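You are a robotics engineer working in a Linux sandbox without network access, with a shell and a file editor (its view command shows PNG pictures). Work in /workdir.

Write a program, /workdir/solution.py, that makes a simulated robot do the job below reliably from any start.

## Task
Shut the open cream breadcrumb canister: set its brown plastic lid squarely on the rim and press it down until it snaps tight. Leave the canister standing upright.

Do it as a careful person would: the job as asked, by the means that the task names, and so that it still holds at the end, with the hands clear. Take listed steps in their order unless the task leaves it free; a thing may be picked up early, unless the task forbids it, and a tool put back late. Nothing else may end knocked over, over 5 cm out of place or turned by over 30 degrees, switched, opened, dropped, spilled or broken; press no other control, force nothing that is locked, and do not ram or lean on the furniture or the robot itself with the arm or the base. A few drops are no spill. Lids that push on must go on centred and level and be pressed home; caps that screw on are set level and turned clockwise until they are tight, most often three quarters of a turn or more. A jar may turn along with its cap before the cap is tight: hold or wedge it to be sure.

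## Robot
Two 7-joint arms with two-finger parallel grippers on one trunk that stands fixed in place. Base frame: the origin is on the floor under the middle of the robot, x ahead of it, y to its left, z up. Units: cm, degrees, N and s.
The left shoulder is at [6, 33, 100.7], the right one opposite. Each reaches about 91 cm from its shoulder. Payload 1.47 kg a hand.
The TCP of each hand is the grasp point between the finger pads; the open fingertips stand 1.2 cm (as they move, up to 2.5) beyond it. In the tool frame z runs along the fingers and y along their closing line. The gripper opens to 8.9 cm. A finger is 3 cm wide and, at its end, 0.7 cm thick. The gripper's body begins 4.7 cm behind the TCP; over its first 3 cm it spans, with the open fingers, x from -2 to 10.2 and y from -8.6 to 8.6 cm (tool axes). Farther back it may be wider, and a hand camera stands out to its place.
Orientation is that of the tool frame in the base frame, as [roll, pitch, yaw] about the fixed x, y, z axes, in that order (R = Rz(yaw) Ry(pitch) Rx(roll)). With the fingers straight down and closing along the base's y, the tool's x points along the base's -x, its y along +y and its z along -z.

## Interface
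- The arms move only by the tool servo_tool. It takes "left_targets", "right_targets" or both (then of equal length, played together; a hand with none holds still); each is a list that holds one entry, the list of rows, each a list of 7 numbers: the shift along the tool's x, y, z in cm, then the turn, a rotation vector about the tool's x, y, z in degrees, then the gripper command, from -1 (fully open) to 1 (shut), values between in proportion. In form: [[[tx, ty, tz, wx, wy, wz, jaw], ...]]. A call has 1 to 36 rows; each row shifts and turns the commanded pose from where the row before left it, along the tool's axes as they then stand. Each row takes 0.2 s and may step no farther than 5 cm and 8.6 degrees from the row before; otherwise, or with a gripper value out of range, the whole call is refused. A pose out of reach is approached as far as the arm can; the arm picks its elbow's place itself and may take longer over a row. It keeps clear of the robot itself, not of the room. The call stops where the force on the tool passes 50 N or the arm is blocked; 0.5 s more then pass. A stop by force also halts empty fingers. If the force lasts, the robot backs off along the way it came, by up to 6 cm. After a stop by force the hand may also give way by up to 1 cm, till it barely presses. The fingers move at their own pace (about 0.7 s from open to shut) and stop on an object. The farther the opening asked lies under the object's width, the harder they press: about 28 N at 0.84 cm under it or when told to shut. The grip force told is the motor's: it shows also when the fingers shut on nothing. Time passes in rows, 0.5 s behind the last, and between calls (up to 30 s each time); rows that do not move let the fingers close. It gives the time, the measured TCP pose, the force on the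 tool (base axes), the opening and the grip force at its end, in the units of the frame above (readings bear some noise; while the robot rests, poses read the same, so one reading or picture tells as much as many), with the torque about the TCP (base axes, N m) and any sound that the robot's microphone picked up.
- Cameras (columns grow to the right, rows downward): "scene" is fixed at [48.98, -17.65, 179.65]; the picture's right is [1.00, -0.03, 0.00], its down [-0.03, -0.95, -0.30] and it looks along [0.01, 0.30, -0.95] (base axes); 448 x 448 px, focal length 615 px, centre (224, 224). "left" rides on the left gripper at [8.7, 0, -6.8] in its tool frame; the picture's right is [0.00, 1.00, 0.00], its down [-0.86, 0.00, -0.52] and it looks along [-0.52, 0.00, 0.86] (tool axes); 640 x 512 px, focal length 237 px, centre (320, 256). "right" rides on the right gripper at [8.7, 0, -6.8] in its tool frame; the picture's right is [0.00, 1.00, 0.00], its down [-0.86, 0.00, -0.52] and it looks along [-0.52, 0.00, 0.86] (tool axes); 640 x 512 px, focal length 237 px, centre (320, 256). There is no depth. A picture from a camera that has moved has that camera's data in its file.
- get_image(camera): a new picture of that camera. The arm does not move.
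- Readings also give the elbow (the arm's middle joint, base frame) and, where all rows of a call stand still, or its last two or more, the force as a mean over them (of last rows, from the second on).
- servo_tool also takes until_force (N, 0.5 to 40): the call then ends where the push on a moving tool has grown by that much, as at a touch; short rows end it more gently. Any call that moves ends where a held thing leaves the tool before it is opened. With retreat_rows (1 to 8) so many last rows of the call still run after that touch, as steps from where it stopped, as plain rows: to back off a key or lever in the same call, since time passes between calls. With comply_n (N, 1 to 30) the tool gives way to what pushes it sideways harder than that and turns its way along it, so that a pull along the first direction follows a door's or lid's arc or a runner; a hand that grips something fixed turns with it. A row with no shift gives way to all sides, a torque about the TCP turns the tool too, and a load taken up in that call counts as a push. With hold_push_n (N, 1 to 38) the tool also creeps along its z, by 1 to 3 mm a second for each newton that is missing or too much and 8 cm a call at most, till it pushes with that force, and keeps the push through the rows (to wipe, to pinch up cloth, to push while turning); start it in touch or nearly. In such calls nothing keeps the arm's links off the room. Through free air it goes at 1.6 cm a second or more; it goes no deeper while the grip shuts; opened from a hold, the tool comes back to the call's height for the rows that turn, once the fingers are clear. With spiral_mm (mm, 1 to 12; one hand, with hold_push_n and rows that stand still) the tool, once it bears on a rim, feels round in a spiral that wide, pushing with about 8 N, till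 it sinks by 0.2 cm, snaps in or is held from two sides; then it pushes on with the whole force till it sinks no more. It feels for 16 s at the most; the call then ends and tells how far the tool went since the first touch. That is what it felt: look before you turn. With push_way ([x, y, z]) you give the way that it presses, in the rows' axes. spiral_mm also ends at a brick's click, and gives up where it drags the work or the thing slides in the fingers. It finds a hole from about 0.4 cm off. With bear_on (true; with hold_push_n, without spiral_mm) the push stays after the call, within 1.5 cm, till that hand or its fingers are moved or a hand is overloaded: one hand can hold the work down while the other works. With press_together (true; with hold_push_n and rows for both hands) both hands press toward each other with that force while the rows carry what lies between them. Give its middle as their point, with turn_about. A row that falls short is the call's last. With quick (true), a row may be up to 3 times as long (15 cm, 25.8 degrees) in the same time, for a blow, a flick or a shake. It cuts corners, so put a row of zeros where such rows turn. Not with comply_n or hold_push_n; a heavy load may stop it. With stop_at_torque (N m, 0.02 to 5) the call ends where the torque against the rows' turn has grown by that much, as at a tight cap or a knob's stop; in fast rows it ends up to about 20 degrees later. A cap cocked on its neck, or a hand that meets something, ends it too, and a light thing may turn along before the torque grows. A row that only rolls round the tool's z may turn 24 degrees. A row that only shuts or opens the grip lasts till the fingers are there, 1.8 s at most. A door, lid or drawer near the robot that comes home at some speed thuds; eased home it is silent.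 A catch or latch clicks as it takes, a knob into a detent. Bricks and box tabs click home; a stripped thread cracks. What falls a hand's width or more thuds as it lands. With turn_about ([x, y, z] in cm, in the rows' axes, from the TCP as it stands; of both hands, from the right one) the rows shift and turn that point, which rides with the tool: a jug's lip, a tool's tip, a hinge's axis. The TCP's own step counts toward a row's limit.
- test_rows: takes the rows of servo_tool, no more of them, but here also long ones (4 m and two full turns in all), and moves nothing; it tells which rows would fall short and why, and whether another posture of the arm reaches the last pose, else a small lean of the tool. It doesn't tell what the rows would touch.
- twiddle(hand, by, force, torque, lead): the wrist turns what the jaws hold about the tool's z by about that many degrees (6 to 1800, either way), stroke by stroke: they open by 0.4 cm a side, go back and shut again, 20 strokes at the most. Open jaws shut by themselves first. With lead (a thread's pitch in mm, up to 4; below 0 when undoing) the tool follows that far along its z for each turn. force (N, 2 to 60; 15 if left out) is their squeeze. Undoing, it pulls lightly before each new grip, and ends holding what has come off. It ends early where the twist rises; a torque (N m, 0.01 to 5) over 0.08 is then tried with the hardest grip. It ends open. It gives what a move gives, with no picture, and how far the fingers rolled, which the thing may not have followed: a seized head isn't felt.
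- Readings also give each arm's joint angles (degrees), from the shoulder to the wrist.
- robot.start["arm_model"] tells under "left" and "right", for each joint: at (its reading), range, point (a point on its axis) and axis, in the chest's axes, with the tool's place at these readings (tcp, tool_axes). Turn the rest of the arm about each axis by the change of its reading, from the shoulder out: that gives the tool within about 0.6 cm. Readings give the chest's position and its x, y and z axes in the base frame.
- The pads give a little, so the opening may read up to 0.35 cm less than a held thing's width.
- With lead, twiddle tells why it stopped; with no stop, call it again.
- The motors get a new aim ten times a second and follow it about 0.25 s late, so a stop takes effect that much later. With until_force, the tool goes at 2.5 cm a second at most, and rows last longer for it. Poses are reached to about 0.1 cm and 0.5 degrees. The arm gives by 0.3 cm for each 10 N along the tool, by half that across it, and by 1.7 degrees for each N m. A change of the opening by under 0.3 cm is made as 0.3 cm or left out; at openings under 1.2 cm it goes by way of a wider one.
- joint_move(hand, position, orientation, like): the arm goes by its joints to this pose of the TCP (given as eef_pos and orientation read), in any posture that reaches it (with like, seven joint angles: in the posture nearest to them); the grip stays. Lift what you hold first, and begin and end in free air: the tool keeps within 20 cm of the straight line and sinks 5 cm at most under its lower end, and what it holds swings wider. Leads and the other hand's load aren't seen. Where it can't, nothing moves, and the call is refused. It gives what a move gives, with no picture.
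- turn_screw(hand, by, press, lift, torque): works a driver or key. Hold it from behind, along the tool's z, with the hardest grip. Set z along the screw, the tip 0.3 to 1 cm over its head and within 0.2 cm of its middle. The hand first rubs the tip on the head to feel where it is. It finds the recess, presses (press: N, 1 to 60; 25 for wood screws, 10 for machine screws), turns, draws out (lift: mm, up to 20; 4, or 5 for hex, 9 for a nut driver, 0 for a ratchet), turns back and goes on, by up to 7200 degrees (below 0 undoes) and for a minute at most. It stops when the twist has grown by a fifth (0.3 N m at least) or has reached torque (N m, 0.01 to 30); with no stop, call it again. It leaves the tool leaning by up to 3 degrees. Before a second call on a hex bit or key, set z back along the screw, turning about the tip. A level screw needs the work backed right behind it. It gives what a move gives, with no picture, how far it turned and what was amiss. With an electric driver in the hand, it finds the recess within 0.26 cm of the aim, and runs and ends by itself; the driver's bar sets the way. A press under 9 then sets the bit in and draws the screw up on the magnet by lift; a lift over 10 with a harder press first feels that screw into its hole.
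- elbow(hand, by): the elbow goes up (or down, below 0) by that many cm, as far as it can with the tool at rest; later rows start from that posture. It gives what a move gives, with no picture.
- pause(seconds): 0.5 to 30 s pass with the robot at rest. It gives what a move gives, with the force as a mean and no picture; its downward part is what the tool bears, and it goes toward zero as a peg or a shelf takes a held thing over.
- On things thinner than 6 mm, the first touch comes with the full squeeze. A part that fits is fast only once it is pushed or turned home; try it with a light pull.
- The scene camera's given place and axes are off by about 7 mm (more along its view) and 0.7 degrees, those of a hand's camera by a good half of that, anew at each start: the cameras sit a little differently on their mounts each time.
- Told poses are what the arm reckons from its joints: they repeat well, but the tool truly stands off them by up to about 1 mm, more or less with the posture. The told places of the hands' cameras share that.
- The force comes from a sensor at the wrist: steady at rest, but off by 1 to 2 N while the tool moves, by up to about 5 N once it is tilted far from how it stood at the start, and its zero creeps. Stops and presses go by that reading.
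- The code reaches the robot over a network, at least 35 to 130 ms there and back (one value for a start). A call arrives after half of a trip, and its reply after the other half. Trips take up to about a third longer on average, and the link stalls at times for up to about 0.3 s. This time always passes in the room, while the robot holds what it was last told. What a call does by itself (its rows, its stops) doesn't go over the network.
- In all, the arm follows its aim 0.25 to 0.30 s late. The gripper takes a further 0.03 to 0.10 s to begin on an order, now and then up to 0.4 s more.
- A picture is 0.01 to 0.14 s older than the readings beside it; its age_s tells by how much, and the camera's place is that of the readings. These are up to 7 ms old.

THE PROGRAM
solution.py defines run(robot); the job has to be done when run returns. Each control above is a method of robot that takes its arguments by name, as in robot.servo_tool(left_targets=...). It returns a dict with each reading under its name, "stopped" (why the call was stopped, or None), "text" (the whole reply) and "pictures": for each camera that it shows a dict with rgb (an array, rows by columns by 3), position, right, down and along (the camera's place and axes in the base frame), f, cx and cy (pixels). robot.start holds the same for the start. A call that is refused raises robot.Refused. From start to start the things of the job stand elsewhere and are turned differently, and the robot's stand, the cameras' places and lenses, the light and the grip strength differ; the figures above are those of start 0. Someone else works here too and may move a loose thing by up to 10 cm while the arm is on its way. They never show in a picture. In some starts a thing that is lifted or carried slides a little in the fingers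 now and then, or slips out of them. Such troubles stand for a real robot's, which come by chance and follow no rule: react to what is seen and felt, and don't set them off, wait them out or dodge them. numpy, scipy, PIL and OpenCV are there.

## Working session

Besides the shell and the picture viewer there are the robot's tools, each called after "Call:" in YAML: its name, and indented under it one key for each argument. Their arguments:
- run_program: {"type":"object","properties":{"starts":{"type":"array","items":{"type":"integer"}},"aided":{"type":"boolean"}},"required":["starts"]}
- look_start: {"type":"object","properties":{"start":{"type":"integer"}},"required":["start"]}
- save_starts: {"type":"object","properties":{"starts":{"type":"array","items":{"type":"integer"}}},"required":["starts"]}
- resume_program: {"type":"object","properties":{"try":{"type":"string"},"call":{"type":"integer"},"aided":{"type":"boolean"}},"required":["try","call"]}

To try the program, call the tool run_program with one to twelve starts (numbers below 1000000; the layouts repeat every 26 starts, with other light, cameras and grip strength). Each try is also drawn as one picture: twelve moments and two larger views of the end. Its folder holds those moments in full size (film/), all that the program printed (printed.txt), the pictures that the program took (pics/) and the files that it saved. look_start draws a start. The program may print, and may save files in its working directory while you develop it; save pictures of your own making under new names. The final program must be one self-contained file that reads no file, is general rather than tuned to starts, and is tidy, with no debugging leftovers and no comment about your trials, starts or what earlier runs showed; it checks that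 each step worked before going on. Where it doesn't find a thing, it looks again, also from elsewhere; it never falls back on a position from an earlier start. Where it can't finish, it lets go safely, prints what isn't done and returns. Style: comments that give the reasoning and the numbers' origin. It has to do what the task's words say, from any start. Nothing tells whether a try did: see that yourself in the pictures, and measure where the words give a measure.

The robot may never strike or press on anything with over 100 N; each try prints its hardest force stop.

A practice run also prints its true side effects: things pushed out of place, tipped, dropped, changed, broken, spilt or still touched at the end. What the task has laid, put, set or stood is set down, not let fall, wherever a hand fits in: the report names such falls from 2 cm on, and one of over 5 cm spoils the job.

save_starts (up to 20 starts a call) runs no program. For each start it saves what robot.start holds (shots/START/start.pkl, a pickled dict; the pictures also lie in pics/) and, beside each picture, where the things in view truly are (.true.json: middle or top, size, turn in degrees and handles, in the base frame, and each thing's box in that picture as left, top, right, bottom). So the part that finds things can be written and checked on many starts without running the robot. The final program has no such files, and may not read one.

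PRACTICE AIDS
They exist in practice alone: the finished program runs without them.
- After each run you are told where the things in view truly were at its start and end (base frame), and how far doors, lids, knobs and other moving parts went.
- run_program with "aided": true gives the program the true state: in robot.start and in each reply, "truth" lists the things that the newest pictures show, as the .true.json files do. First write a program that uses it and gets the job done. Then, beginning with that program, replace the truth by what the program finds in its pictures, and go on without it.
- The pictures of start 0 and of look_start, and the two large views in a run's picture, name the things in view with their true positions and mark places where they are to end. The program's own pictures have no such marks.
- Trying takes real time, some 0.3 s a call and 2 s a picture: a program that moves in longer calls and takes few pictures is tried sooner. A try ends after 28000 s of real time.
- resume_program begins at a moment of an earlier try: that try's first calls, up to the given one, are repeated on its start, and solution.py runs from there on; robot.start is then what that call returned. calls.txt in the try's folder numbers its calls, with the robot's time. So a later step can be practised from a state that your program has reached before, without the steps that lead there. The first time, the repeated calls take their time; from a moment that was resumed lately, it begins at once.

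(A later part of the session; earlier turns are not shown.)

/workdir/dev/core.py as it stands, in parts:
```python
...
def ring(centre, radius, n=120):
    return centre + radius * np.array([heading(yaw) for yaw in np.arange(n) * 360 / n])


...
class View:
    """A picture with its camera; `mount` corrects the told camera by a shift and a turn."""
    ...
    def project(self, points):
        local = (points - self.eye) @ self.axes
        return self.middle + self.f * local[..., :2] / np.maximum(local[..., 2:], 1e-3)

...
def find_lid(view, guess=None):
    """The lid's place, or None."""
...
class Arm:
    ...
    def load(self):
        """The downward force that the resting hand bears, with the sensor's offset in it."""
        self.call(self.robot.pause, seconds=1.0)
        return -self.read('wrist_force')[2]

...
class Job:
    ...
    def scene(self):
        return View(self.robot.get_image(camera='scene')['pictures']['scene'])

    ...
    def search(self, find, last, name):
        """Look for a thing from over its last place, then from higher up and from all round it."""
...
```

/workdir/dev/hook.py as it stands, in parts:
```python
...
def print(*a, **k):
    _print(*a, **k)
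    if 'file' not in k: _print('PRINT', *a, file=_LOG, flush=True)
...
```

Call:
run_program:
  starts: [0,1,2,3,4,6,7,8,9,10,11,12]
  aided: true

```text
start 0: the program ran to its end; ended at 363 s after 205 calls; force stops 0; side effects: none; picture: runs/019_start0/film.png
truly, at the start (base frame, cm): breadcrumb canister middle [67.5, 14.9, 96.0], turned 174.0 degrees; breadcrumb canister lid middle [55.9, -10.6, 90.4], turned -135.0 degrees
truly, at the end (base frame, cm): breadcrumb canister middle [67.5, 14.9, 96.0], turned 174.0 degrees; breadcrumb canister lid middle [55.9, -12.5, 90.4], turned -132.0 degrees; top right drawer unit drawer middle [64.3, -14.7, 78.1], slid to 0.0 (shut 0.0, open 47.5); baking tray middle [82.4, -23.0, 90.9], turned -135.0 degrees
truly, parts that move: top right drawer unit drawer slides from 0 (shut) to 475 (open) mm: 0 at the start, 0 to 0 on the way, 0 at the end; second right drawer unit drawer slides from 0 (shut) to 475 (open) mm: 0 at the start, 0 to 0 on the way, 0 at the end; third right drawer unit drawer slides from 0 (shut) to 475 (open) mm: 0 at the start, 0 to 0 on the way, 0 at the end

start 1: the program ran to its end; ended at 360 s after 209 calls; force stops 0; side effects: crumb can/cap is still touched; picture: runs/019_start1/film.png
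truly, at the start (base frame, cm): breadcrumb canister middle [84.4, 6.6, 96.0], turned -85.0 degrees; breadcrumb canister lid middle [52.3, -14.1, 90.4], turned -135.0 degrees
truly, at the end (base frame, cm): breadcrumb canister middle [84.4, 6.6, 96.0], turned -85.0 degrees; breadcrumb canister lid middle [52.1, -15.9, 92.4], turned -137.0 degrees; top right drawer unit drawer middle [60.7, -18.3, 78.1], slid to 0.0 (shut 0.0, open 47.5); baking tray middle [78.8, -26.5, 90.9], turned -135.0 degrees; second right drawer unit drawer middle [60.7, -18.3, 63.7], slid to 0.0 (shut 0.0, open 47.5)
truly, parts that move: top right drawer unit drawer slides from 0 (shut) to 475 (open) mm: 0 at the start, 0 to 0 on the way, 0 at the end; second right drawer unit drawer slides from 0 (shut) to 475 (open) mm: 0 at the start, 0 to 0 on the way, 0 at the end; third right drawer unit drawer slides from 0 (shut) to 475 (open) mm: 0 at the start, 0 to 0 on the way, 0 at the end

start 2: the program crashed; ended at 103 s after 68 calls; force stops 0; side effects: crumb can/cap on the floor; picture: runs/019_start2/film.png
truly, at the start (base frame, cm): breadcrumb canister middle [54.0, 4.7, 96.0], turned 151.0 degrees; breadcrumb canister lid middle [45.3, -7.1, 90.4], turned -135.0 degrees
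truly, at the end (base frame, cm): breadcrumb canister middle [54.0, 4.7, 96.0], turned 151.0 degrees; baking tray middle [71.8, -19.4, 90.9], turned -135.0 degrees; top right drawer unit drawer middle [53.6, -11.2, 78.1], slid to 0.0 (shut 0.0, open 47.5)
truly, parts that move: top right drawer unit drawer slides from 0 (shut) to 475 (open) mm: 0 at the start, 0 to 0 on the way, 0 at the end; second right drawer unit drawer slides from 0 (shut) to 475 (open) mm: 0 at the start, 0 to 0 on the way, 0 at the end; third right drawer unit drawer slides from 0 (shut) to 475 (open) mm: 0 at the start, 0 to 0 on the way, 0 at the end
Traceback (most recent call last):
  File "solution.py", line 863, in run
    try: _run(_Spy(robot))
         ~~~~^^^^^^^^^^^^^
  File "solution.py", line 869, in _run
    J.ready_arm(); J.locate_lid(); picks += 1; J.pick(); A = J.arm
                   ~~~~~~~~~~~~^^
  File "solution.py", line 848, in _w
    out = f(self, *a, **k)
  File "solution.py", line 510, in locate_lid
    last, self.lid = self.lid, self.search(find, self.lid, 'lid')
                               ~~~~~~~~~~~^^^^^^^^^^^^^^^^^^^^^^^
  File "solution.py", line 494, in search
    raise GiveUp(f'the {name} is no longer to be found')
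<run_path>.GiveUp: the lid is no longer to be found

start 3: the program crashed; ended at 296 s after 168 calls; force stops 0; side effects: none; picture: runs/019_start3/film.png
truly, at the start (base frame, cm): breadcrumb canister middle [53.3, 2.8, 96.0], turned 138.0 degrees; breadcrumb canister lid middle [45.3, -7.1, 90.4], turned -135.0 degrees; top right drawer unit drawer middle [53.6, -11.2, 78.1], slid to 0.0 (shut 0.0, open 47.5); baking tray middle [71.8, -19.4, 90.9], turned -135.0 degrees
truly, at the end (base frame, cm): breadcrumb canister middle [53.3, 3.0, 96.0], turned 138.0 degrees; breadcrumb canister lid middle [61.8, -2.0, 90.4], turned -70.0 degrees; baking tray middle [70.9, -17.5, 90.9], turned -135.0 degrees; top right drawer unit drawer middle [53.6, -11.2, 78.1], slid to 0.0 (shut 0.0, open 47.5); jar of pasta sauce middle [94.1, -29.0, 97.9], turned -125.0 degrees
truly, parts that move: top right drawer unit drawer slides from 0 (shut) to 475 (open) mm: 0 at the start, 0 to 0 on the way, 0 at the end; second right drawer unit drawer slides from 0 (shut) to 475 (open) mm: 0 at the start, 0 to 0 on the way, 0 at the end; third right drawer unit drawer slides from 0 (shut) to 475 (open) mm: 0 at the start, 0 to 0 on the way, 0 at the end
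Traceback (most recent call last):
  File "solution.py", line 863, in run
    try: _run(_Spy(robot))
         ~~~~^^^^^^^^^^^^^
  File "solution.py", line 869, in _run
    J.ready_arm(); J.locate_lid(); picks += 1; J.pick(); A = J.arm
                                               ~~~~~~^^
  File "solution.py", line 848, in _w
    out = f(self, *a, **k)
  File "solution.py", line 630, in pick
    yaw = arm.outward(self.lid) + self.wrist_turn(arm, self.lid)
          ~~~~~~~~~~~~~~~~~~~~~~^~~~~~~~~~~~~~~~~~~~~~~~~~~~~~~~
TypeError: unsupported operand type(s) for +: 'float' and 'NoneType'

start 4: the program ran to its end; ended at 175 s after 79 calls; force stops 0; side effects: crumb can/cap is still touched; picture: runs/019_start4/film.png
truly, at the start (base frame, cm): breadcrumb canister middle [73.2, 24.1, 96.0], turned 24.0 degrees; breadcrumb canister lid middle [52.3, -7.1, 90.4], turned -135.0 degrees; top right drawer unit drawer middle [60.7, -11.2, 78.1], slid to 0.0 (shut 0.0, open 47.5)
truly, at the end (base frame, cm): breadcrumb canister middle [73.2, 24.1, 96.0], turned 24.0 degrees; breadcrumb canister lid middle [52.3, -7.3, 92.5], turned -135.0 degrees; top right drawer unit drawer middle [60.7, -11.2, 78.1], slid to 0.0 (shut 0.0, open 47.5); baking tray middle [78.8, -19.4, 90.9], turned -135.0 degrees; second right drawer unit drawer middle [60.7, -11.2, 63.7], slid to 0.0 (shut 0.0, open 47.5)
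truly, parts that move: top right drawer unit drawer slides from 0 (shut) to 475 (open) mm: 0 at the start, 0 to 0 on the way, 0 at the end; second right drawer unit drawer slides from 0 (shut) to 475 (open) mm: 0 at the start, 0 to 0 on the way, 0 at the end; third right drawer unit drawer slides from 0 (shut) to 475 (open) mm: 0 at the start, 0 to 0 on the way, 0 at the end

start 6: the program ran to its end; ended at 354 s after 205 calls; force stops 0; side effects: crumb can/cap is still touched; picture: runs/019_start6/film.png
truly, at the start (base frame, cm): breadcrumb canister middle [63.7, 10.5, 96.0], turned 36.0 degrees; breadcrumb canister lid middle [48.8, -10.6, 90.4], turned -135.0 degrees
truly, at the end (base frame, cm): breadcrumb canister middle [63.7, 10.5, 96.0], turned 36.0 degrees; breadcrumb canister lid middle [48.4, -9.3, 103.4], turned -6.0 degrees; top right drawer unit drawer middle [57.2, -14.8, 78.1], slid to 0.0 (shut 0.0, open 47.5); baking tray middle [75.3, -23.0, 90.9], turned -135.0 degrees; second right drawer unit drawer middle [57.2, -14.8, 63.7], slid to 0.0 (shut 0.0, open 47.5)
truly, parts that move: top right drawer unit drawer slides from 0 (shut) to 475 (open) mm: 0 at the start, 0 to 0 on the way, 0 at the end; second right drawer unit drawer slides from 0 (shut) to 475 (open) mm: 0 at the start, 0 to 0 on the way, 0 at the end; third right drawer unit drawer slides from 0 (shut) to 475 (open) mm: 0 at the start, 0 to 0 on the way, 0 at the end

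start 7: the program crashed; ended at 327 s after 186 calls; force stops 0; side effects: none; picture: runs/019_start7/film.png
truly, at the start (base frame, cm): breadcrumb canister middle [66.4, -8.5, 96.0], turned 69.0 degrees; breadcrumb canister lid middle [52.3, -14.1, 90.4], turned -135.0 degrees
truly, at the end (base frame, cm): breadcrumb canister middle [67.1, -8.2, 96.0], turned 71.0 degrees; breadcrumb canister lid middle [60.1, -15.8, 90.4], turned 137.0 degrees; baking tray middle [78.8, -26.5, 90.9], turned -135.0 degrees; top right drawer unit drawer middle [60.7, -18.3, 78.1], slid to 0.0 (shut 0.0, open 47.5); second right drawer unit drawer middle [60.7, -18.3, 63.7], slid to 0.0 (shut 0.0, open 47.5)
truly, parts that move: top right drawer unit drawer slides from 0 (shut) to 475 (open) mm: 0 at the start, 0 to 0 on the way, 0 at the end; second right drawer unit drawer slides from 0 (shut) to 475 (open) mm: 0 at the start, 0 to 0 on the way, 0 at the end; third right drawer unit drawer slides from 0 (shut) to 475 (open) mm: 0 at the start, 0 to 0 on the way, 0 at the end
Traceback (most recent call last):
  File "solution.py", line 863, in run
    try: _run(_Spy(robot))
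         ~~~~^^^^^^^^^^^^^
  File "solution.py", line 869, in _run
    J.ready_arm(); J.locate_lid(); picks += 1; J.pick(); A = J.arm
    ~~~~~~~~~~~^^
  File "solution.py", line 546, in ready_arm
    arm, lean = self.best_arm()
                ~~~~~~~~~~~~~^^
  File "solution.py", line 541, in best_arm
    raise GiveUp('no hand can both take the lid and reach the canister')
<run_path>.GiveUp: no hand can both take the lid and reach the canister

start 8: the program ran to its end; ended at 177 s after 79 calls; force stops 0; side effects: crumb can/cap is still touched; picture: runs/019_start8/film.png
truly, at the start (base frame, cm): breadcrumb canister middle [63.8, 6.7, 96.0], turned -6.0 degrees; breadcrumb canister lid middle [52.3, -14.1, 90.4], turned -135.0 degrees
truly, at the end (base frame, cm): breadcrumb canister middle [63.8, 6.7, 96.0], turned -6.0 degrees; breadcrumb canister lid middle [52.4, -14.2, 92.4], turned -135.0 degrees; top right drawer unit drawer middle [60.7, -18.3, 78.1], slid to 0.0 (shut 0.0, open 47.5); baking tray middle [78.8, -26.5, 90.9], turned -135.0 degrees; second right drawer unit drawer middle [60.7, -18.3, 63.7], slid to 0.0 (shut 0.0, open 47.5)
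truly, parts that move: top right drawer unit drawer slides from 0 (shut) to 475 (open) mm: 0 at the start, 0 to 0 on the way, 0 at the end; second right drawer unit drawer slides from 0 (shut) to 475 (open) mm: 0 at the start, 0 to 0 on the way, 0 at the end; third right drawer unit drawer slides from 0 (shut) to 475 (open) mm: 0 at the start, 0 to 0 on the way, 0 at the end

start 9: the program ran to its end; ended at 184 s after 78 calls; force stops 0; side effects: crumb can/cap is still touched; picture: runs/019_start9/film.png
truly, at the start (base frame, cm): breadcrumb canister middle [71.5, 26.4, 96.0], turned -1.0 degrees; breadcrumb canister lid middle [48.8, -3.5, 90.4], turned -135.0 degrees
truly, at the end (base frame, cm): breadcrumb canister middle [71.5, 26.4, 96.0], turned -1.0 degrees; breadcrumb canister lid middle [48.8, -3.6, 92.4], turned -135.0 degrees; top right drawer unit drawer middle [57.2, -7.7, 78.1], slid to 0.0 (shut 0.0, open 47.5); baking tray middle [75.3, -15.9, 90.9], turned -135.0 degrees; second right drawer unit drawer middle [57.2, -7.7, 63.7], slid to 0.0 (shut 0.0, open 47.5)
truly, parts that move: top right drawer unit drawer slides from 0 (shut) to 475 (open) mm: 0 at the start, 0 to 0 on the way, 0 at the end; second right drawer unit drawer slides from 0 (shut) to 475 (open) mm: 0 at the start, 0 to 0 on the way, 0 at the end; third right drawer unit drawer slides from 0 (shut) to 475 (open) mm: 0 at the start, 0 to 0 on the way, 0 at the end

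start 10: the program ran to its end; ended at 186 s after 78 calls; force stops 0; side effects: crumb can/cap is still touched; picture: runs/019_start10/film.png
truly, at the start (base frame, cm): breadcrumb canister middle [72.7, 21.1, 96.0], turned -165.0 degrees; breadcrumb canister lid middle [52.3, 0.0, 90.4], turned -135.0 degrees
truly, at the end (base frame, cm): breadcrumb canister middle [72.7, 21.1, 96.0], turned -165.0 degrees; breadcrumb canister lid middle [52.4, 0.0, 92.4], turned -135.0 degrees; top right drawer unit drawer middle [60.7, -4.1, 78.1], slid to 0.0 (shut 0.0, open 47.5); baking tray middle [78.8, -12.4, 90.9], turned -135.0 degrees; second right drawer unit drawer middle [60.7, -4.1, 63.7], slid to 0.0 (shut 0.0, open 47.5)
truly, parts that move: top right drawer unit drawer slides from 0 (shut) to 475 (open) mm: 0 at the start, 0 to 0 on the way, 0 at the end; second right drawer unit drawer slides from 0 (shut) to 475 (open) mm: 0 at the start, 0 to 0 on the way, 0 at the end; third right drawer unit drawer slides from 0 (shut) to 475 (open) mm: 0 at the start, 0 to 0 on the way, 0 at the end

start 11: the program ran to its end; ended at 360 s after 213 calls; force stops 0; side effects: crumb can/cap is still touched; picture: runs/019_start11/film.png
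truly, at the start (base frame, cm): breadcrumb canister middle [51.2, 54.8, 96.0], turned -46.0 degrees; breadcrumb canister lid middle [47.0, 32.0, 90.4], turned -90.0 degrees
truly, at the end (base frame, cm): breadcrumb canister middle [51.2, 54.8, 96.0], turned -46.0 degrees; breadcrumb canister lid middle [48.2, 32.2, 103.3], turned -92.0 degrees; baking tray middle [74.5, 42.0, 90.9], turned -90.0 degrees
truly, parts that move: top right drawer unit drawer slides from 0 (shut) to 475 (open) mm: 0 at the start, 0 to 0 on the way, 0 at the end; second right drawer unit drawer slides from 0 (shut) to 475 (open) mm: 0 at the start, 0 to 0 on the way, 0 at the end; third right drawer unit drawer slides from 0 (shut) to 475 (open) mm: 0 at the start, 0 to 0 on the way, 0 at the end

start 12: the program ran to its end; ended at 339 s after 198 calls; force stops 0; side effects: none; picture: runs/019_start12/film.png
truly, at the start (base frame, cm): breadcrumb canister middle [69.3, -2.1, 96.0], turned -175.0 degrees; breadcrumb canister lid middle [52.3, -14.1, 90.4], turned -135.0 degrees
truly, at the end (base frame, cm): breadcrumb canister middle [69.3, -2.1, 96.0], turned -175.0 degrees; breadcrumb canister lid middle [52.8, -12.8, 90.4], turned -142.0 degrees; top right drawer unit drawer middle [60.7, -18.3, 78.1], slid to 0.0 (shut 0.0, open 47.5); baking tray middle [78.8, -26.5, 90.9], turned -135.0 degrees
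truly, parts that move: top right drawer unit drawer slides from 0 (shut) to 475 (open) mm: 0 at the start, 0 to 0 on the way, 0 at the end; second right drawer unit drawer slides from 0 (shut) to 475 (open) mm: 0 at the start, 0 to 0 on the way, 0 at the end; third right drawer unit drawer slides from 0 (shut) to 475 (open) mm: 0 at the start, 0 to 0 on the way, 0 at the end
```

```bash
cd /workdir && for s in 0 1 2 3 4 6 7 8 9 10 11 12; do echo == $s; grep "^EV" runs/019_start$s/log.txt | cut -c4-110; done
```

```text
== 0
pick w 8.64 g 26.1 true [ 55.9 -10.7  90.9   0. ]
drop move 7 k 7 h 5.8 true [ 56.  -10.6  90.9   0. ]
pick w 8.68 g 27.0 true [ 56.  -10.7  90.9   0. ]
drop move 6 k 13 h 2.3 true [ 56.  -11.2  90.9   0. ]
pick w 8.68 g 26.6 true [ 55.9 -11.4  90.9   0. ]
drop move 12 k 25 h 4.2 true [ 55.6 -11.8  90.9   0. ]
pick w 8.68 g 27.7 true [ 55.6 -11.9  90.9   0. ]
drop move 2 k 27 h 10.4 true [ 56.  -11.7  90.9   0. ]
pick w 8.68 g 27.4 true [ 56.  -11.8  90.9   0. ]
drop move 2 k 29 h 10.4 true [ 55.9 -11.9  90.9   0. ]
pick w 8.64 g 25.5 true [ 56.  -12.   90.9   0. ]
slide move 6 k 35 w 8.56 dz -0.07 true [ 56.1 -12.   92.8   1. ]
drop move 10 k 39 h 1.9 true [ 56.  -12.5  90.9   0. ]
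pick w 8.64 g 25.6 true [ 56.  -12.6  90.9   0. ]
drop move 1 k 40 h 13.1 true [ 55.9 -12.5  90.9   0. ]
== 1
pick w 8.64 g 26.4 true [ 52.3 -14.3  90.9   0. ]
slide move 11 k 11 w 8.51 dz -0.11 true [ 52.5 -14.6 103.8   1. ]
drop move 13 k 13 h 13.1 true [ 52.2 -14.6  90.9   0. ]
pick w 8.68 g 27.0 true [ 52.2 -14.7  90.9   0. ]
drop move 3 k 16 h 8.6 true [ 52.1 -14.8  90.9   0. ]
pick w 8.68 g 26.6 true [ 52.1 -14.9  90.9   0. ]
drop move 4 k 20 h 4.9 true [ 52.2 -14.8  90.9   0. ]
pick w 8.68 g 26.3 true [ 52.2 -14.9  90.9   0. ]
drop move 1 k 21 h 12.8 true [ 52.2 -14.9  90.9   0. ]
pick w 8.64 g 26.6 true [ 52.2 -15.   90.9   0. ]
slide move 1 k 22 w 8.57 dz -0.06 true [ 52.2 -15.  103.8   1. ]
drop move 5 k 26 h 12.9 true [ 51.7 -15.4  90.9   0. ]
pick w 8.64 g 26.3 true [ 51.7 -15.5  90.9   0. ]
slide move 4 k 30 w 8.61 dz -0.04 true [ 51.9 -15.7  92.9   1. ]
slide move 5 k 31 w 8.51 dz -0.07 true [ 51.9 -15.6 103.9   1. ]
drop move 8 k 34 h 4.4 true [ 52.1 -15.8  90.9   0. ]
pick w 8.68 g 26.7 true [ 52.1 -15.9  90.9   0. ]
end move 6 dz 0.03 true [ 52.1 -15.9  92.9   0. ]
== 2
pick w 8.69 g 26.7 true [45.3 -7.1 91.   0. ]
slide move 2 k 2 w 8.6 dz 0.01 true [45.4 -7.2 92.9  1. ]
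drop move 3 k 3 h 13.0 true [ 36.6 -15.3  96.  154. ]
== 3
pick w 8.71 g 26.1 true [45.3 -7.  90.9  0. ]
drop move 10 k 10 h 5.6 true [46.3 -4.6 90.9  0. ]
pick w 8.69 g 24.9 true [46.4 -4.6 90.9  0. ]
slide move 1 k 11 w 8.64 dz 0.31 true [ 46.3  -4.6 104.2   4. ]
slide move 2 k 12 w 8.59 dz 0.21 true [46.5 -4.5 93.1  4. ]
slide move 4 k 14 w 8.52 dz -0.04 true [46.5 -4.5 92.8  3. ]
drop move 12 k 22 h 11.0 true [53.3 -5.8 91.4  3. ]
pick w 8.81 g 25.2 true [53.3 -5.8 91.4  3. ]
drop move 1 k 23 h 5.2 true [54.2 -5.7 90.9  0. ]
pick w 8.71 g 26.1 true [54.2 -5.6 90.9  0. ]
drop move 11 k 34 h 13.1 true [ 61.7  -3.9  90.9 180. ]
setback the grip on the lid is too shallow [ 61.8  -2.   90.9 180. ]
== 4
pick w 8.67 g 21.1 true [52.3 -7.2 90.9  0. ]
end move 40 dz 0.03 true [52.3 -7.3 93.   0. ]
== 6
pick w 8.65 g 25.7 true [ 48.9 -10.6  90.9   0. ]
drop move 4 k 4 h 9.7 true [ 49.  -10.6  90.9   0. ]
pick w 8.65 g 26.3 true [ 49.  -10.6  90.9   0. ]
slide move 4 k 8 w 8.55 dz -0.02 true [ 49.1 -10.7  92.9   1. ]
slide move 11 k 15 w 8.47 dz -0.1 true [ 49.2 -10.9 103.7   1. ]
drop move 13 k 17 h 4.5 true [ 50.4 -12.6  90.9   0. ]
pick w 8.65 g 26.5 true [ 50.4 -12.6  90.9   0. ]
drop move 1 k 18 h 12.9 true [ 50.1 -12.7  90.9   0. ]
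pick w 8.68 g 26.9 true [ 50.2 -12.7  90.9   0. ]
drop move 1 k 19 h 13.0 true [ 44.1 -10.2  91.5 177. ]
pick w 8.85 g 27.9 true [ 44.2 -10.3  90.9 180. ]
drop move 6 k 25 h 7.2 true [ 44.4 -10.2  90.9 180. ]
pick w 8.85 g 27.7 true [ 44.5 -10.2  90.9 180. ]
drop move 14 k 39 h 8.0 true [ 48.3  -9.2  91.  180. ]
pick w 8.72 g 27.1 true [ 48.4  -9.2  90.9 180. ]
end move 1 dz 0.06 true [ 48.4  -9.3 103.9 180. ]
== 7
pick w 8.76 g 27.8 true [ 52.3 -14.   90.9   0. ]
slide move 7 k 7 w 8.72 dz -0.0 true [ 52.4 -14.  103.8   0. ]
drop move 9 k 9 h 13.0 true [ 52.8 -17.   92.  173. ]
pick w 8.84 g 27.9 true [ 52.7 -17.   90.9 180. ]
slide move 5 k 14 w 8.8 dz 0.24 true [ 52.8 -17.  104.2 176. ]
drop move 15 k 24 h 11.0 true [ 57.7 -14.9  90.9 180. ]
pick w 8.84 g 27.6 true [ 57.8 -14.8  90.9 180. ]
drop move 1 k 25 h 3.1 true [ 58.5 -13.9  90.9 180. ]
pick w 8.64 g 25.7 true [ 58.7 -13.6  91.1 179. ]
drop move 1 k 26 h 2.1 true [ 59.2 -13.8  90.9 180. ]
pick w 8.68 g 26.5 true [ 59.4 -13.7  91.  180. ]
drop move 1 k 27 h 2.6 true [ 59.4 -13.7  91.  180. ]
pick w 8.84 g 27.8 true [ 60.  -13.7  90.9 180. ]
drop move 7 k 34 h 12.2 true [ 60.1 -15.8  90.9 180. ]
== 8
pick w 8.68 g 25.8 true [ 52.3 -14.2  90.9   0. ]
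end move 40 dz -0.04 true [ 52.4 -14.2  92.8   0. ]
== 9
pick w 8.63 g 22.6 true [48.8 -3.6 90.9  0. ]
end move 40 dz -0.03 true [48.9 -3.6 92.9  0. ]
== 10
pick w 8.71 g 27.8 true [52.4  0.  90.9  0. ]
end move 40 dz -0.01 true [52.4  0.  92.9  0. ]
== 11
pick w 8.65 g 25.6 true [47.1 32.  90.9  0. ]
drop move 3 k 3 h 9.1 true [47.2 31.9 90.9  0. ]
pick w 8.69 g 27.3 true [47.2 31.9 90.9  0. ]
slide move 3 k 6 w 8.27 dz -12.96 true [47.2 31.9 90.9  0. ]
drop move 4 k 7 h 12.7 true [47.2 31.9 90.9  0. ]
pick w 8.65 g 26.8 true [47.3 31.8 90.9  0. ]
drop move 1 k 8 h 13.0 true [47.3 31.7 90.9  0. ]
pick w 8.69 g 26.8 true [47.4 31.7 90.9  0. ]
slide move 3 k 11 w 8.6 dz -0.03 true [ 47.5  31.8 103.9   2. ]
drop move 10 k 18 h 10.2 true [47.4 32.  90.9  0. ]
pick w 8.65 g 26.5 true [47.5 32.  90.9  0. ]
slide move 3 k 21 w 8.6 dz 0.03 true [ 47.5  32.  103.9   1. ]
slide move 4 k 22 w 8.47 dz -0.14 true [47.8 32.1 92.8  2. ]
drop move 5 k 23 h 8.0 true [47.8 32.  90.9  0. ]
pick w 8.65 g 26.4 true [47.9 32.1 90.9  0. ]
slide move 7 k 30 w 8.51 dz -0.1 true [ 48.2  32.1 103.8   1. ]
drop move 8 k 31 h 2.0 true [48.1 32.1 90.9  0. ]
pick w 8.69 g 27.3 true [48.2 32.2 90.9  0. ]
slide move 1 k 32 w 8.6 dz -0.0 true [ 48.3  32.2 104.    0. ]
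end move 9 dz -0.08 true [ 48.2  32.2 103.8   0. ]
== 12
pick w 8.64 g 26.6 true [ 52.5 -14.   90.9   0. ]
drop move 6 k 6 h 2.0 true [ 52.5 -13.9  90.9   0. ]
pick w 8.67 g 27.5 true [ 52.5 -13.8  90.9   0. ]
drop move 1 k 7 h 3.8 true [ 52.5 -13.6  90.9   0. ]
pick w 8.67 g 28.2 true [ 52.6 -13.5  91.    0. ]
drop move 1 k 8 h 6.1 true [ 52.6 -13.4  90.9   0. ]
pick w 8.64 g 26.3 true [ 52.7 -13.2  90.9   0. ]
drop move 3 k 11 h 13.0 true [ 52.6 -13.2  90.9   0. ]
pick w 8.67 g 27.1 true [ 52.6 -13.   90.9   0. ]
drop move 12 k 23 h 7.4 true [ 52.8 -13.1  90.9   0. ]
pick w 8.67 g 27.2 true [ 52.8 -13.1  90.9   0. ]
drop move 4 k 27 h 4.6 true [ 52.8 -13.2  90.9   0. ]
pick w 8.67 g 27.3 true [ 52.9 -13.1  90.9   0. ]
slide move 3 k 30 w 8.6 dz 0.07 true [ 53.  -13.  103.9   2. ]
drop move 4 k 31 h 9.0 true [ 52.8 -12.8  90.9   0. ]
```

```bash
cd /workdir && grep -n "IMG" runs/019_start7/log.txt | cut -c1-130 | sed -n 8,22p; ls runs/019_start7/pics | head -40 | tr '\n' ' '; echo; grep "IMG" runs/013_start3/log.txt | tail -4 | cut -c1-130;  ls runs/013_start3/pics | tail -6; python3 - <<'E'
import pickle
s=pickle.load(open('/workdir/shots/0/start.pkl','rb'))
for side in('left','right'):
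    m=s['arm_model'][side]
    print([j['range'] for j in m['joints']] if 'joints' in m else m)
E
```

```text
31:28 pick/see_lid IMG right true lid [ 52.3 -14.1  90.9   0. ] rim [ 66.4  -8.5 102.    0. ]
37:35 pick/see_lid IMG right true lid [ 52.3 -14.1  90.9   0. ] rim [ 66.4  -8.5 102.    0. ]
39:38 pick/see_held/see_lid IMG right true lid [ 52.3 -14.   90.9   0. ] rim [ 66.4  -8.5 102.    0. ]
50:47  IMG right true lid [ 52.4 -14.  103.8   0. ] rim [ 66.4  -8.5 102.    0. ]
54:51  IMG right true lid [ 52.8 -17.   92.  173. ] rim [ 66.4  -8.5 102.    0. ]
60:57 locate_lid/search IMG right true lid [ 52.7 -17.1  90.9 180. ] rim [ 66.4  -8.5 102.    0. ]
65:61 pick/see_lid IMG right true lid [ 52.7 -17.1  90.9 180. ] rim [ 66.4  -8.5 102.    0. ]
69:66 pick/see_lid IMG right true lid [ 52.7 -17.   90.9 180. ] rim [ 66.4  -8.5 102.    0. ]
71:69 pick/see_held/see_lid IMG right true lid [ 52.7 -17.   90.9 180. ] rim [ 66.4  -8.5 102.    0. ]
80:76  IMG right true lid [ 52.8 -17.  104.2 176. ] rim [ 66.4  -8.5 102.    0. ]
92:88  IMG right true lid [ 57.7 -14.9  90.9 180. ] rim [ 66.4  -8.5 102.    0. ]
98:94 locate_lid/search IMG right true lid [ 57.7 -14.9  90.9 180. ] rim [ 66.4  -8.5 102.    0. ]
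101:97 locate_lid/search IMG right true lid [ 57.7 -14.9  90.9 180. ] rim [ 66.4  -8.5 102.    0. ]
106:101 pick/see_lid IMG right true lid [ 57.7 -14.9  90.9 180. ] rim [ 66.4  -8.5 102.    0. ]
110:106 pick/see_lid IMG right true lid [ 57.8 -14.9  90.9 180. ] rim [ 66.4  -8.5 102.    0. ]
000_left.json 000_left.png 000_right.json 000_right.png 000_scene.json 000_scene.png 006_right.json 006_right.png 010_right.json 010_right.png 013_right.json 013_right.png 017_right.json 017_right.png 020_right.json 020_right.png 024_right.json 024_right.png 029_right.json 029_right.png 034_right.json 034_right.png 043_right.json 043_right.png 046_right.json 046_right.png 059_right.json 059_right.png 064_right.json 064_right.png 071_right.json 071_right.png 076_right.json 076_right.png 082_right.json 082_right.png 086_right.json 086_right.png 095_right.json 095_right.png 
195 locate_lid/search IMG right true lid [ 51.8 -20.9  94.8  21. ] rim [ 53.5   2.9 102.    0. ]
200 pick/see_lid IMG right true lid [ 51.8 -20.9  94.8  21. ] rim [ 53.5   2.9 102.    0. ]
206 locate_lid/search IMG right true lid [ 51.8 -20.9  94.8  21. ] rim [ 53.5   2.9 102.    0. ]
211 pick/see_lid IMG right true lid [ 51.8 -20.9  94.8  21. ] rim [ 53.5   2.9 102.    0. ]
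234_right.json
234_right.png
240_right.json
240_right.png
246_right.json
246_right.png
{'at': [33.19, -13.77, -2.24, 81.76, -0.58, 111.98, -149.21], 'range': [[-175.0, 175.0], [-116.0, 118.0], [-175.0, 175.0], [-3.0, 181.0], [-175.0, 175.0], [-95.0, 178.0], [-175.0, 175.0]], 'point': [[6.0, 33.0, 0.0], [6.0, 33.0, 0.0], [0.16, 36.82, 28.46], [4.54, 34.2, 29.71], [29.36, 19.49, 49.72], [29.36, 19.49, 49.72], [35.89, 15.6, 40.02]], 'axis': [[0.0, 0.0, -1.0], [0.5474, 0.8369, 0.0], [0.1992, -0.1303, -0.9713], [0.5153, 0.857, -0.0093], [-0.7964, 0.4748, -0.3746], [0.512, 0.859, 0.0001], [-0.0003, 0.0, 1.0]], 'slides': [False, False, False, False, False, False, False], 'tcp': [35.9, 15.6, 25.04], 'tool_axes': [[-1.0, 0.0002, -0.0003], [0.0002, 1.0, 0.0], [0.0003, 0.0, -1.0]]}
{'at': [43.93, -13.59, -6.52, 99.16, -1.62, 94.26, -142.44], 'range': [[-175.0, 175.0], [-116.0, 118.0], [-175.0, 175.0], [-3.0, 181.0], [-175.0, 175.0], [-95.0, 178.0], [-175.0, 175.0]], 'point': [[6.0, -33.0, 0.0], [6.0, -33.0, 0.0], [1.04, -37.78, 28.48], [5.11, -34.69, 29.71], [31.87, -14.43, 40.02], [31.87, -14.43, 40.02], [37.92, -9.81, 30.33]], 'axis': [[0.0, 0.0, 1.0], [-0.6938, 0.7202, 0.0], [-0.1692, -0.163, 0.972], [-0.6099, 0.7921, 0.0267], [0.7913, 0.6067, 0.0757], [-0.6084, 0.7936, -0.0016], [0.0021, -0.0004, -1.0]], 'slides': [False, False, False, False, False, False, False], 'tcp': [37.95, -9.82, 15.35], 'tool_axes': [[-1.0, 0.0016, -0.0021], [0.0016, 1.0, -0.0004], [0.0021, -0.0004, -1.0]]}
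```

```bash
cd /workdir && python3 - <<'E'
import json,glob
from PIL import Image
t=json.load(open(sorted(glob.glob('shots/0/pics/*scene.true.json'))[0]))
print(t if isinstance(t,dict) else [x for x in t if 'lid' in x['name']])
fs=['runs/019_start7/pics/024_right.png','runs/019_start7/pics/071_right.png','runs/019_start7/pics/076_right.png','runs/013_start3/pics/240_right.png']
fs+=sorted(glob.glob('runs/013_start0/pics/*_left.png'))[-2:]
im=Image.new('RGB',(1280,1536))
for i,f in enumerate(fs): im.paste(Image.open(f).convert('RGB'),((i%2)*640,(i//2)*512))
im.save('dev/m.png')
E
```

```text
{'time_s': 0.0, 'things': [{'name': 'breadcrumb canister', 'centre': [67.5, 14.9, 96.0], 'size': [8.4, 8.4, 12.0], 'yaw': 174.0, 'tilt': 0, 'foot_top_z': [90.0, 102.0], 'box': [311, 139, 385, 223]}, {'name': 'breadcrumb canister lid', 'centre': [55.9, -10.6, 90.4], 'size': [9.1, 8.9, 0.9], 'yaw': -135.0, 'tilt': 0, 'foot_top_z': [90.0, 90.9], 'box': [241, 336, 304, 401]}]}
```

View /workdir/dev/m.png

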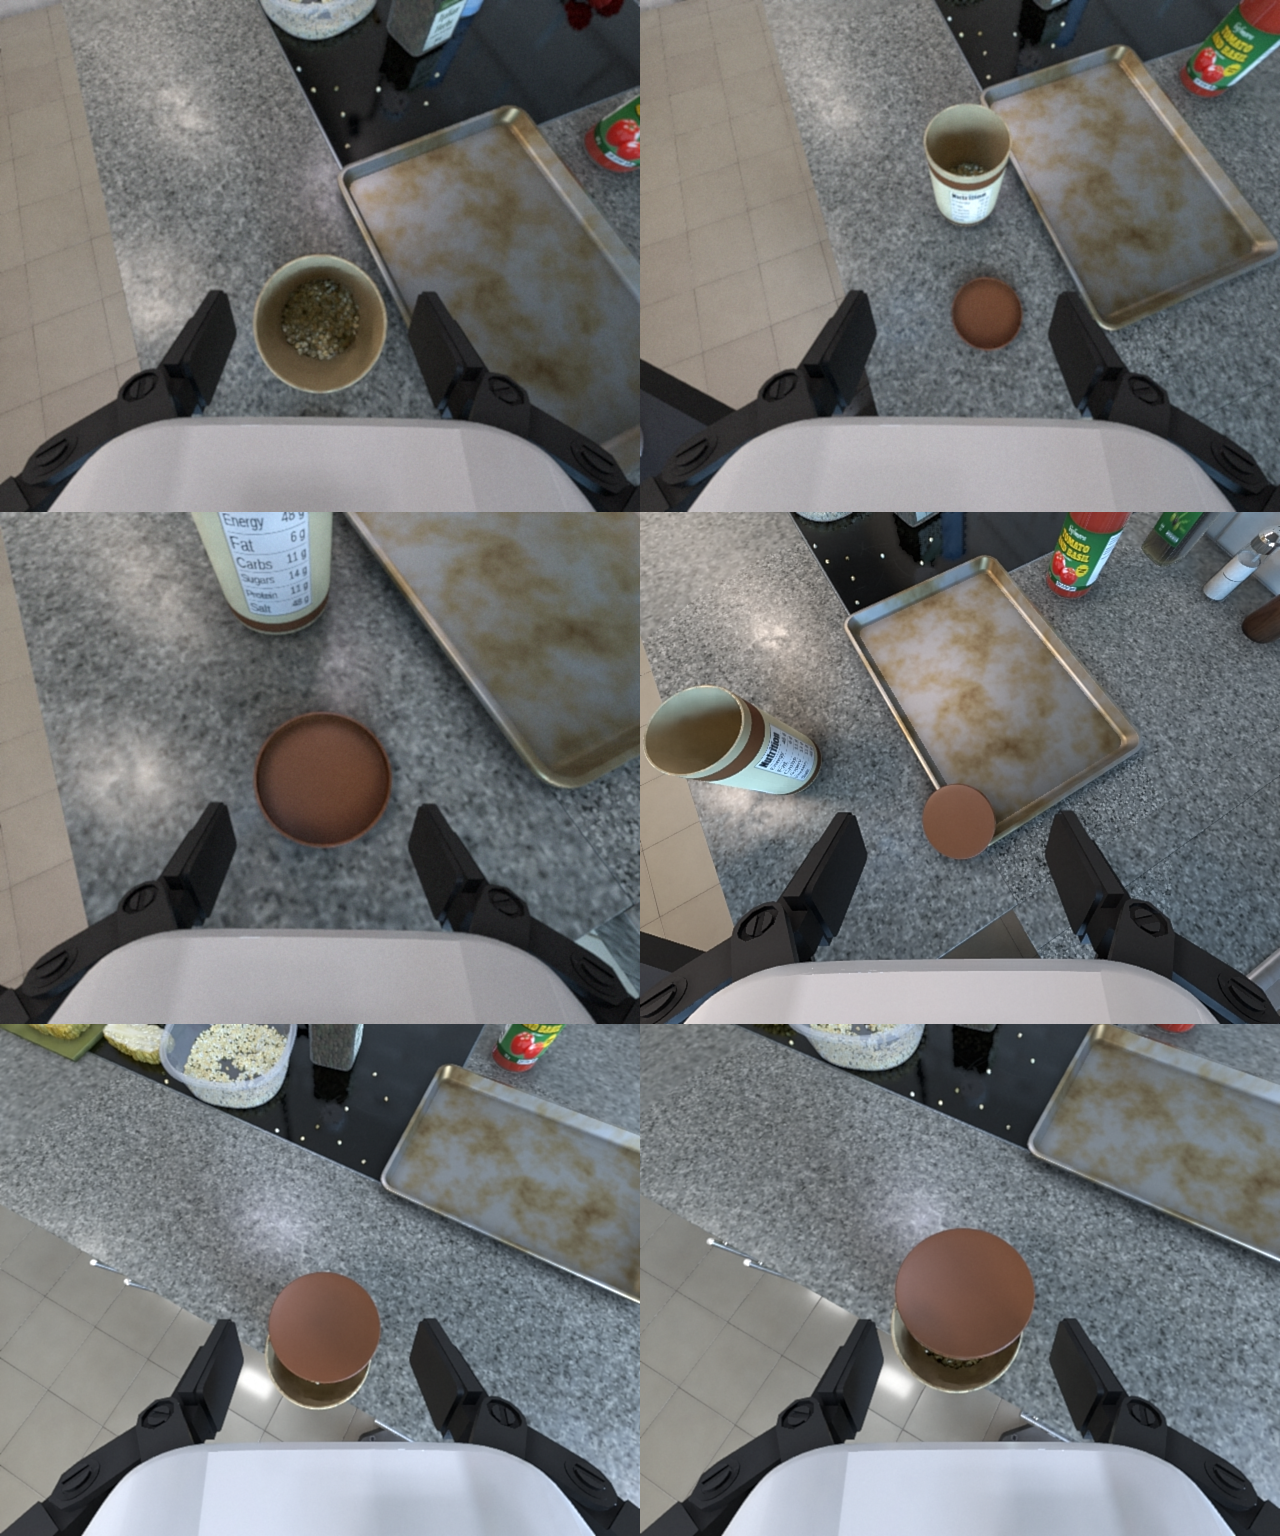

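```bash
cd /workdir && cat > dev/lp.py <<'E'
import json,re,glob,os,sys,numpy as np
from PIL import Image
def load(f):
    j=json.load(open(f[:-4]+'.json')); j['rgb']=np.array(Image.open(f).convert('RGB')); return j
def shots(d):
    "pictures of a run with the logged truth, in order"
    fs=[f for f in sorted(glob.glob(d+'/pics/*.png')) if not os.path.basename(f).startswith('000')]
    ls=[l for l in open(d+'/log.txt') if ' IMG ' in l]
    for f,l in zip(fs,ls):
        m=re.search(r'true lid \[(.*?)\] rim \[(.*?)\]',l)
        if m: yield f,l.split(' IMG')[0],np.array(m[1].split(),float),np.array(m[2].split(),float)
E
python3 - <<'E'
import sys; sys.path.insert(0,'/workdir/dev')
from lp import *
import core as C
from scipy.ndimage import map_coordinates
np.set_printoptions(precision=2,suppress=True,linewidth=200)
print(json.load(open('/workdir/runs/019_start7/pics/071_right.json')).keys())
rs=np.arange(2.0,4.45,0.2)
print(rs)
for d in ['019_start7','019_start6','019_start3']:
    n=0
    for f,who,lid,rim in shots('/workdir/runs/'+d):
        if 'locate' not in who and 'see_lid' not in who: continue
        n+=1
        if n%4!=1 and n%4!=2: continue
        v=C.View(load(f)); t=C.find_lid(v)
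        if t is None: print(d,who,'none',lid); continue
        g=v.rgb.sum(2)
        p=np.array([np.median(map_coordinates(g,v.project(C.ring(t,r)).T[::-1],order=1)) for r in rs])
        print(d[4:],int(lid[3]),'h%.0f'%(v.eye[2]-t[2]),'dz%.2f'%(t[2]-lid[2]),p/p[0])
E
```

```text
dict_keys(['position', 'right', 'down', 'along', 'f', 'cx', 'cy', 'age_s'])
[2.  2.2 2.4 2.6 2.8 3.  3.2 3.4 3.6 3.8 4.  4.2 4.4]
start7 0 h30 dz-0.28 [1.   1.   1.   1.   1.   1.   0.99 0.99 0.99 0.98 0.98 1.   1.04]
start7 0 h14 dz-0.37 [1.   1.   1.   0.99 0.98 0.98 0.97 0.95 0.95 0.94 0.94 0.93 0.96]
start7 180 h30 dz0.03 [1.   1.   1.   0.98 0.97 0.94 0.91 0.86 0.78 0.71 0.66 0.87 1.04]
start7 180 h15 dz-0.25 [1.   0.98 0.98 0.98 0.96 0.94 0.89 0.81 0.69 0.62 0.56 0.68 1.04]
start7 180 h30 dz0.00 [1.   1.01 0.99 0.98 0.96 0.93 0.88 0.82 0.78 0.73 0.72 0.89 1.02]
start7 180 h30 dz0.01 [1.   1.   1.   0.99 0.99 0.96 0.92 0.85 0.78 0.73 0.69 0.9  1.06]
start7 180 h12 dz-0.28 [1.   0.99 0.96 0.94 0.91 0.88 0.83 0.75 0.62 0.52 0.45 0.5  0.89]
start7 180 h30 dz0.03 [1.   0.99 0.99 0.98 0.96 0.94 0.89 0.84 0.78 0.73 0.72 0.88 1.02]
start7 179 h13 dz-0.43 [1.   0.98 0.95 0.94 0.92 0.89 0.85 0.77 0.64 0.54 0.47 0.53 0.92]
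start7 180 h30 dz0.04 [1.   1.01 1.   1.   0.98 0.95 0.91 0.87 0.82 0.76 0.72 0.91 1.08]
start7 180 h13 dz-0.36 [1.   0.98 0.96 0.94 0.92 0.88 0.84 0.76 0.63 0.53 0.45 0.51 0.9 ]
start7 180 h30 dz-0.03 [1.   1.   0.99 0.99 0.97 0.94 0.9  0.85 0.8  0.75 0.72 0.91 1.08]
start7 180 h12 dz-0.30 [1.   0.97 0.97 0.95 0.93 0.89 0.85 0.79 0.67 0.57 0.49 0.54 0.93]
start6 0 h30 dz0.45 [1.   1.   1.   1.01 1.01 1.01 1.01 1.01 1.02 1.02 1.01 1.02 1.04]
start6 0 h14 dz0.41 [1.   1.01 1.   1.   1.01 1.01 1.03 1.04 1.04 1.06 1.07 1.06 1.03]
start6 0 h30 dz0.45 [1.   1.   1.   1.01 1.   1.01 1.01 1.01 1.02 1.02 1.01 1.02 1.04]
start6 0 h14 dz0.44 [1.   1.   1.01 1.01 1.01 1.02 1.03 1.04 1.05 1.07 1.07 1.08 1.05]
start6 0 h30 dz0.48 [1.   1.   1.   1.   1.   1.   1.   1.01 1.   1.01 1.01 1.02 0.99]
start6 0 h14 dz0.43 [1.   1.01 1.01 1.02 1.02 1.03 1.04 1.05 1.06 1.07 1.08 1.09 1.04]
start6 0 h30 dz0.40 [1.   1.   1.   1.   1.   1.01 1.01 1.01 1.01 1.01 1.01 1.02 1.02]
start6 0 h14 dz0.42 [1.   1.01 1.   0.99 1.   1.01 1.02 1.03 1.04 1.05 1.06 1.06 1.04]
start6 180 h29 dz0.68 [1.   1.01 1.01 1.   0.98 0.96 0.92 0.86 0.76 0.7  0.67 0.7  1.08]
start6 180 h29 dz0.74 [1.   1.   0.99 0.99 0.98 0.95 0.9  0.85 0.78 0.71 0.66 0.76 1.09]
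start6 180 h12 dz0.45 [1.   0.99 0.96 0.93 0.89 0.86 0.82 0.76 0.7  0.6  0.53 0.52 1.28]
start6 180 h29 dz0.72 [1.   1.   1.   1.   0.99 0.95 0.91 0.86 0.79 0.73 0.68 0.79 1.09]
start6 180 h12 dz0.44 [1.   0.97 0.94 0.92 0.89 0.84 0.81 0.76 0.7  0.6  0.52 0.52 1.19]
start6 180 h29 dz0.80 [1.   1.   1.   1.   0.98 0.96 0.92 0.86 0.78 0.72 0.68 0.8  1.05]
start6 180 h12 dz0.47 [1.   0.99 0.96 0.91 0.87 0.86 0.83 0.77 0.68 0.59 0.51 0.54 1.3 ]
start3 0 h30 dz0.04 [1.   1.   1.   1.   1.   1.01 1.01 1.01 1.01 1.01 1.02 1.02 1.03]
start3 0 h14 dz-0.01 [1.   1.   1.   0.99 0.99 1.   0.99 0.99 0.99 1.   1.   1.   1.03]
start3 0 h30 dz0.08 [1.   1.   1.   1.   1.   0.99 0.99 0.98 0.98 0.97 0.96 0.97 0.95]
start3 0 h14 dz-0.00 [1.   0.99 0.99 0.99 0.99 0.99 0.99 1.   0.99 0.99 0.99 0.98 0.96]
start3 3 h30 dz-0.30 [1.   1.   1.   1.   1.   1.01 1.01 1.02 1.02 1.02 1.03 1.03 1.06]
start3 3 h30 dz-0.14 [1.   1.   1.   1.   1.   1.   1.   1.   1.01 1.02 1.03 1.04 0.98]
start3 3 h12 dz-0.33 [1.   1.   1.   1.01 1.01 1.03 1.03 1.04 1.04 1.04 1.04 1.02 1.01]
start3 0 h30 dz0.08 [1.   0.99 0.99 1.   1.   1.   1.01 1.   1.01 1.01 1.   1.01 1.  ]
start3 0 h12 dz-0.00 [1.   1.01 1.01 1.01 1.01 1.   1.   1.01 1.01 1.   0.99 0.98 0.98]
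start3 180 h30 dz0.30 [1.   1.   0.99 0.98 0.97 0.94 0.9  0.83 0.76 0.73 0.65 0.72 0.86]
start3 180 h13 dz0.08 [1.   0.98 0.97 0.95 0.93 0.9  0.83 0.77 0.67 0.56 0.48 0.61 1.03]
start3 180 h30 dz0.24 [1.   0.99 0.97 0.94 0.91 0.89 0.86 0.8  0.75 0.71 0.65 0.77 0.93]
```

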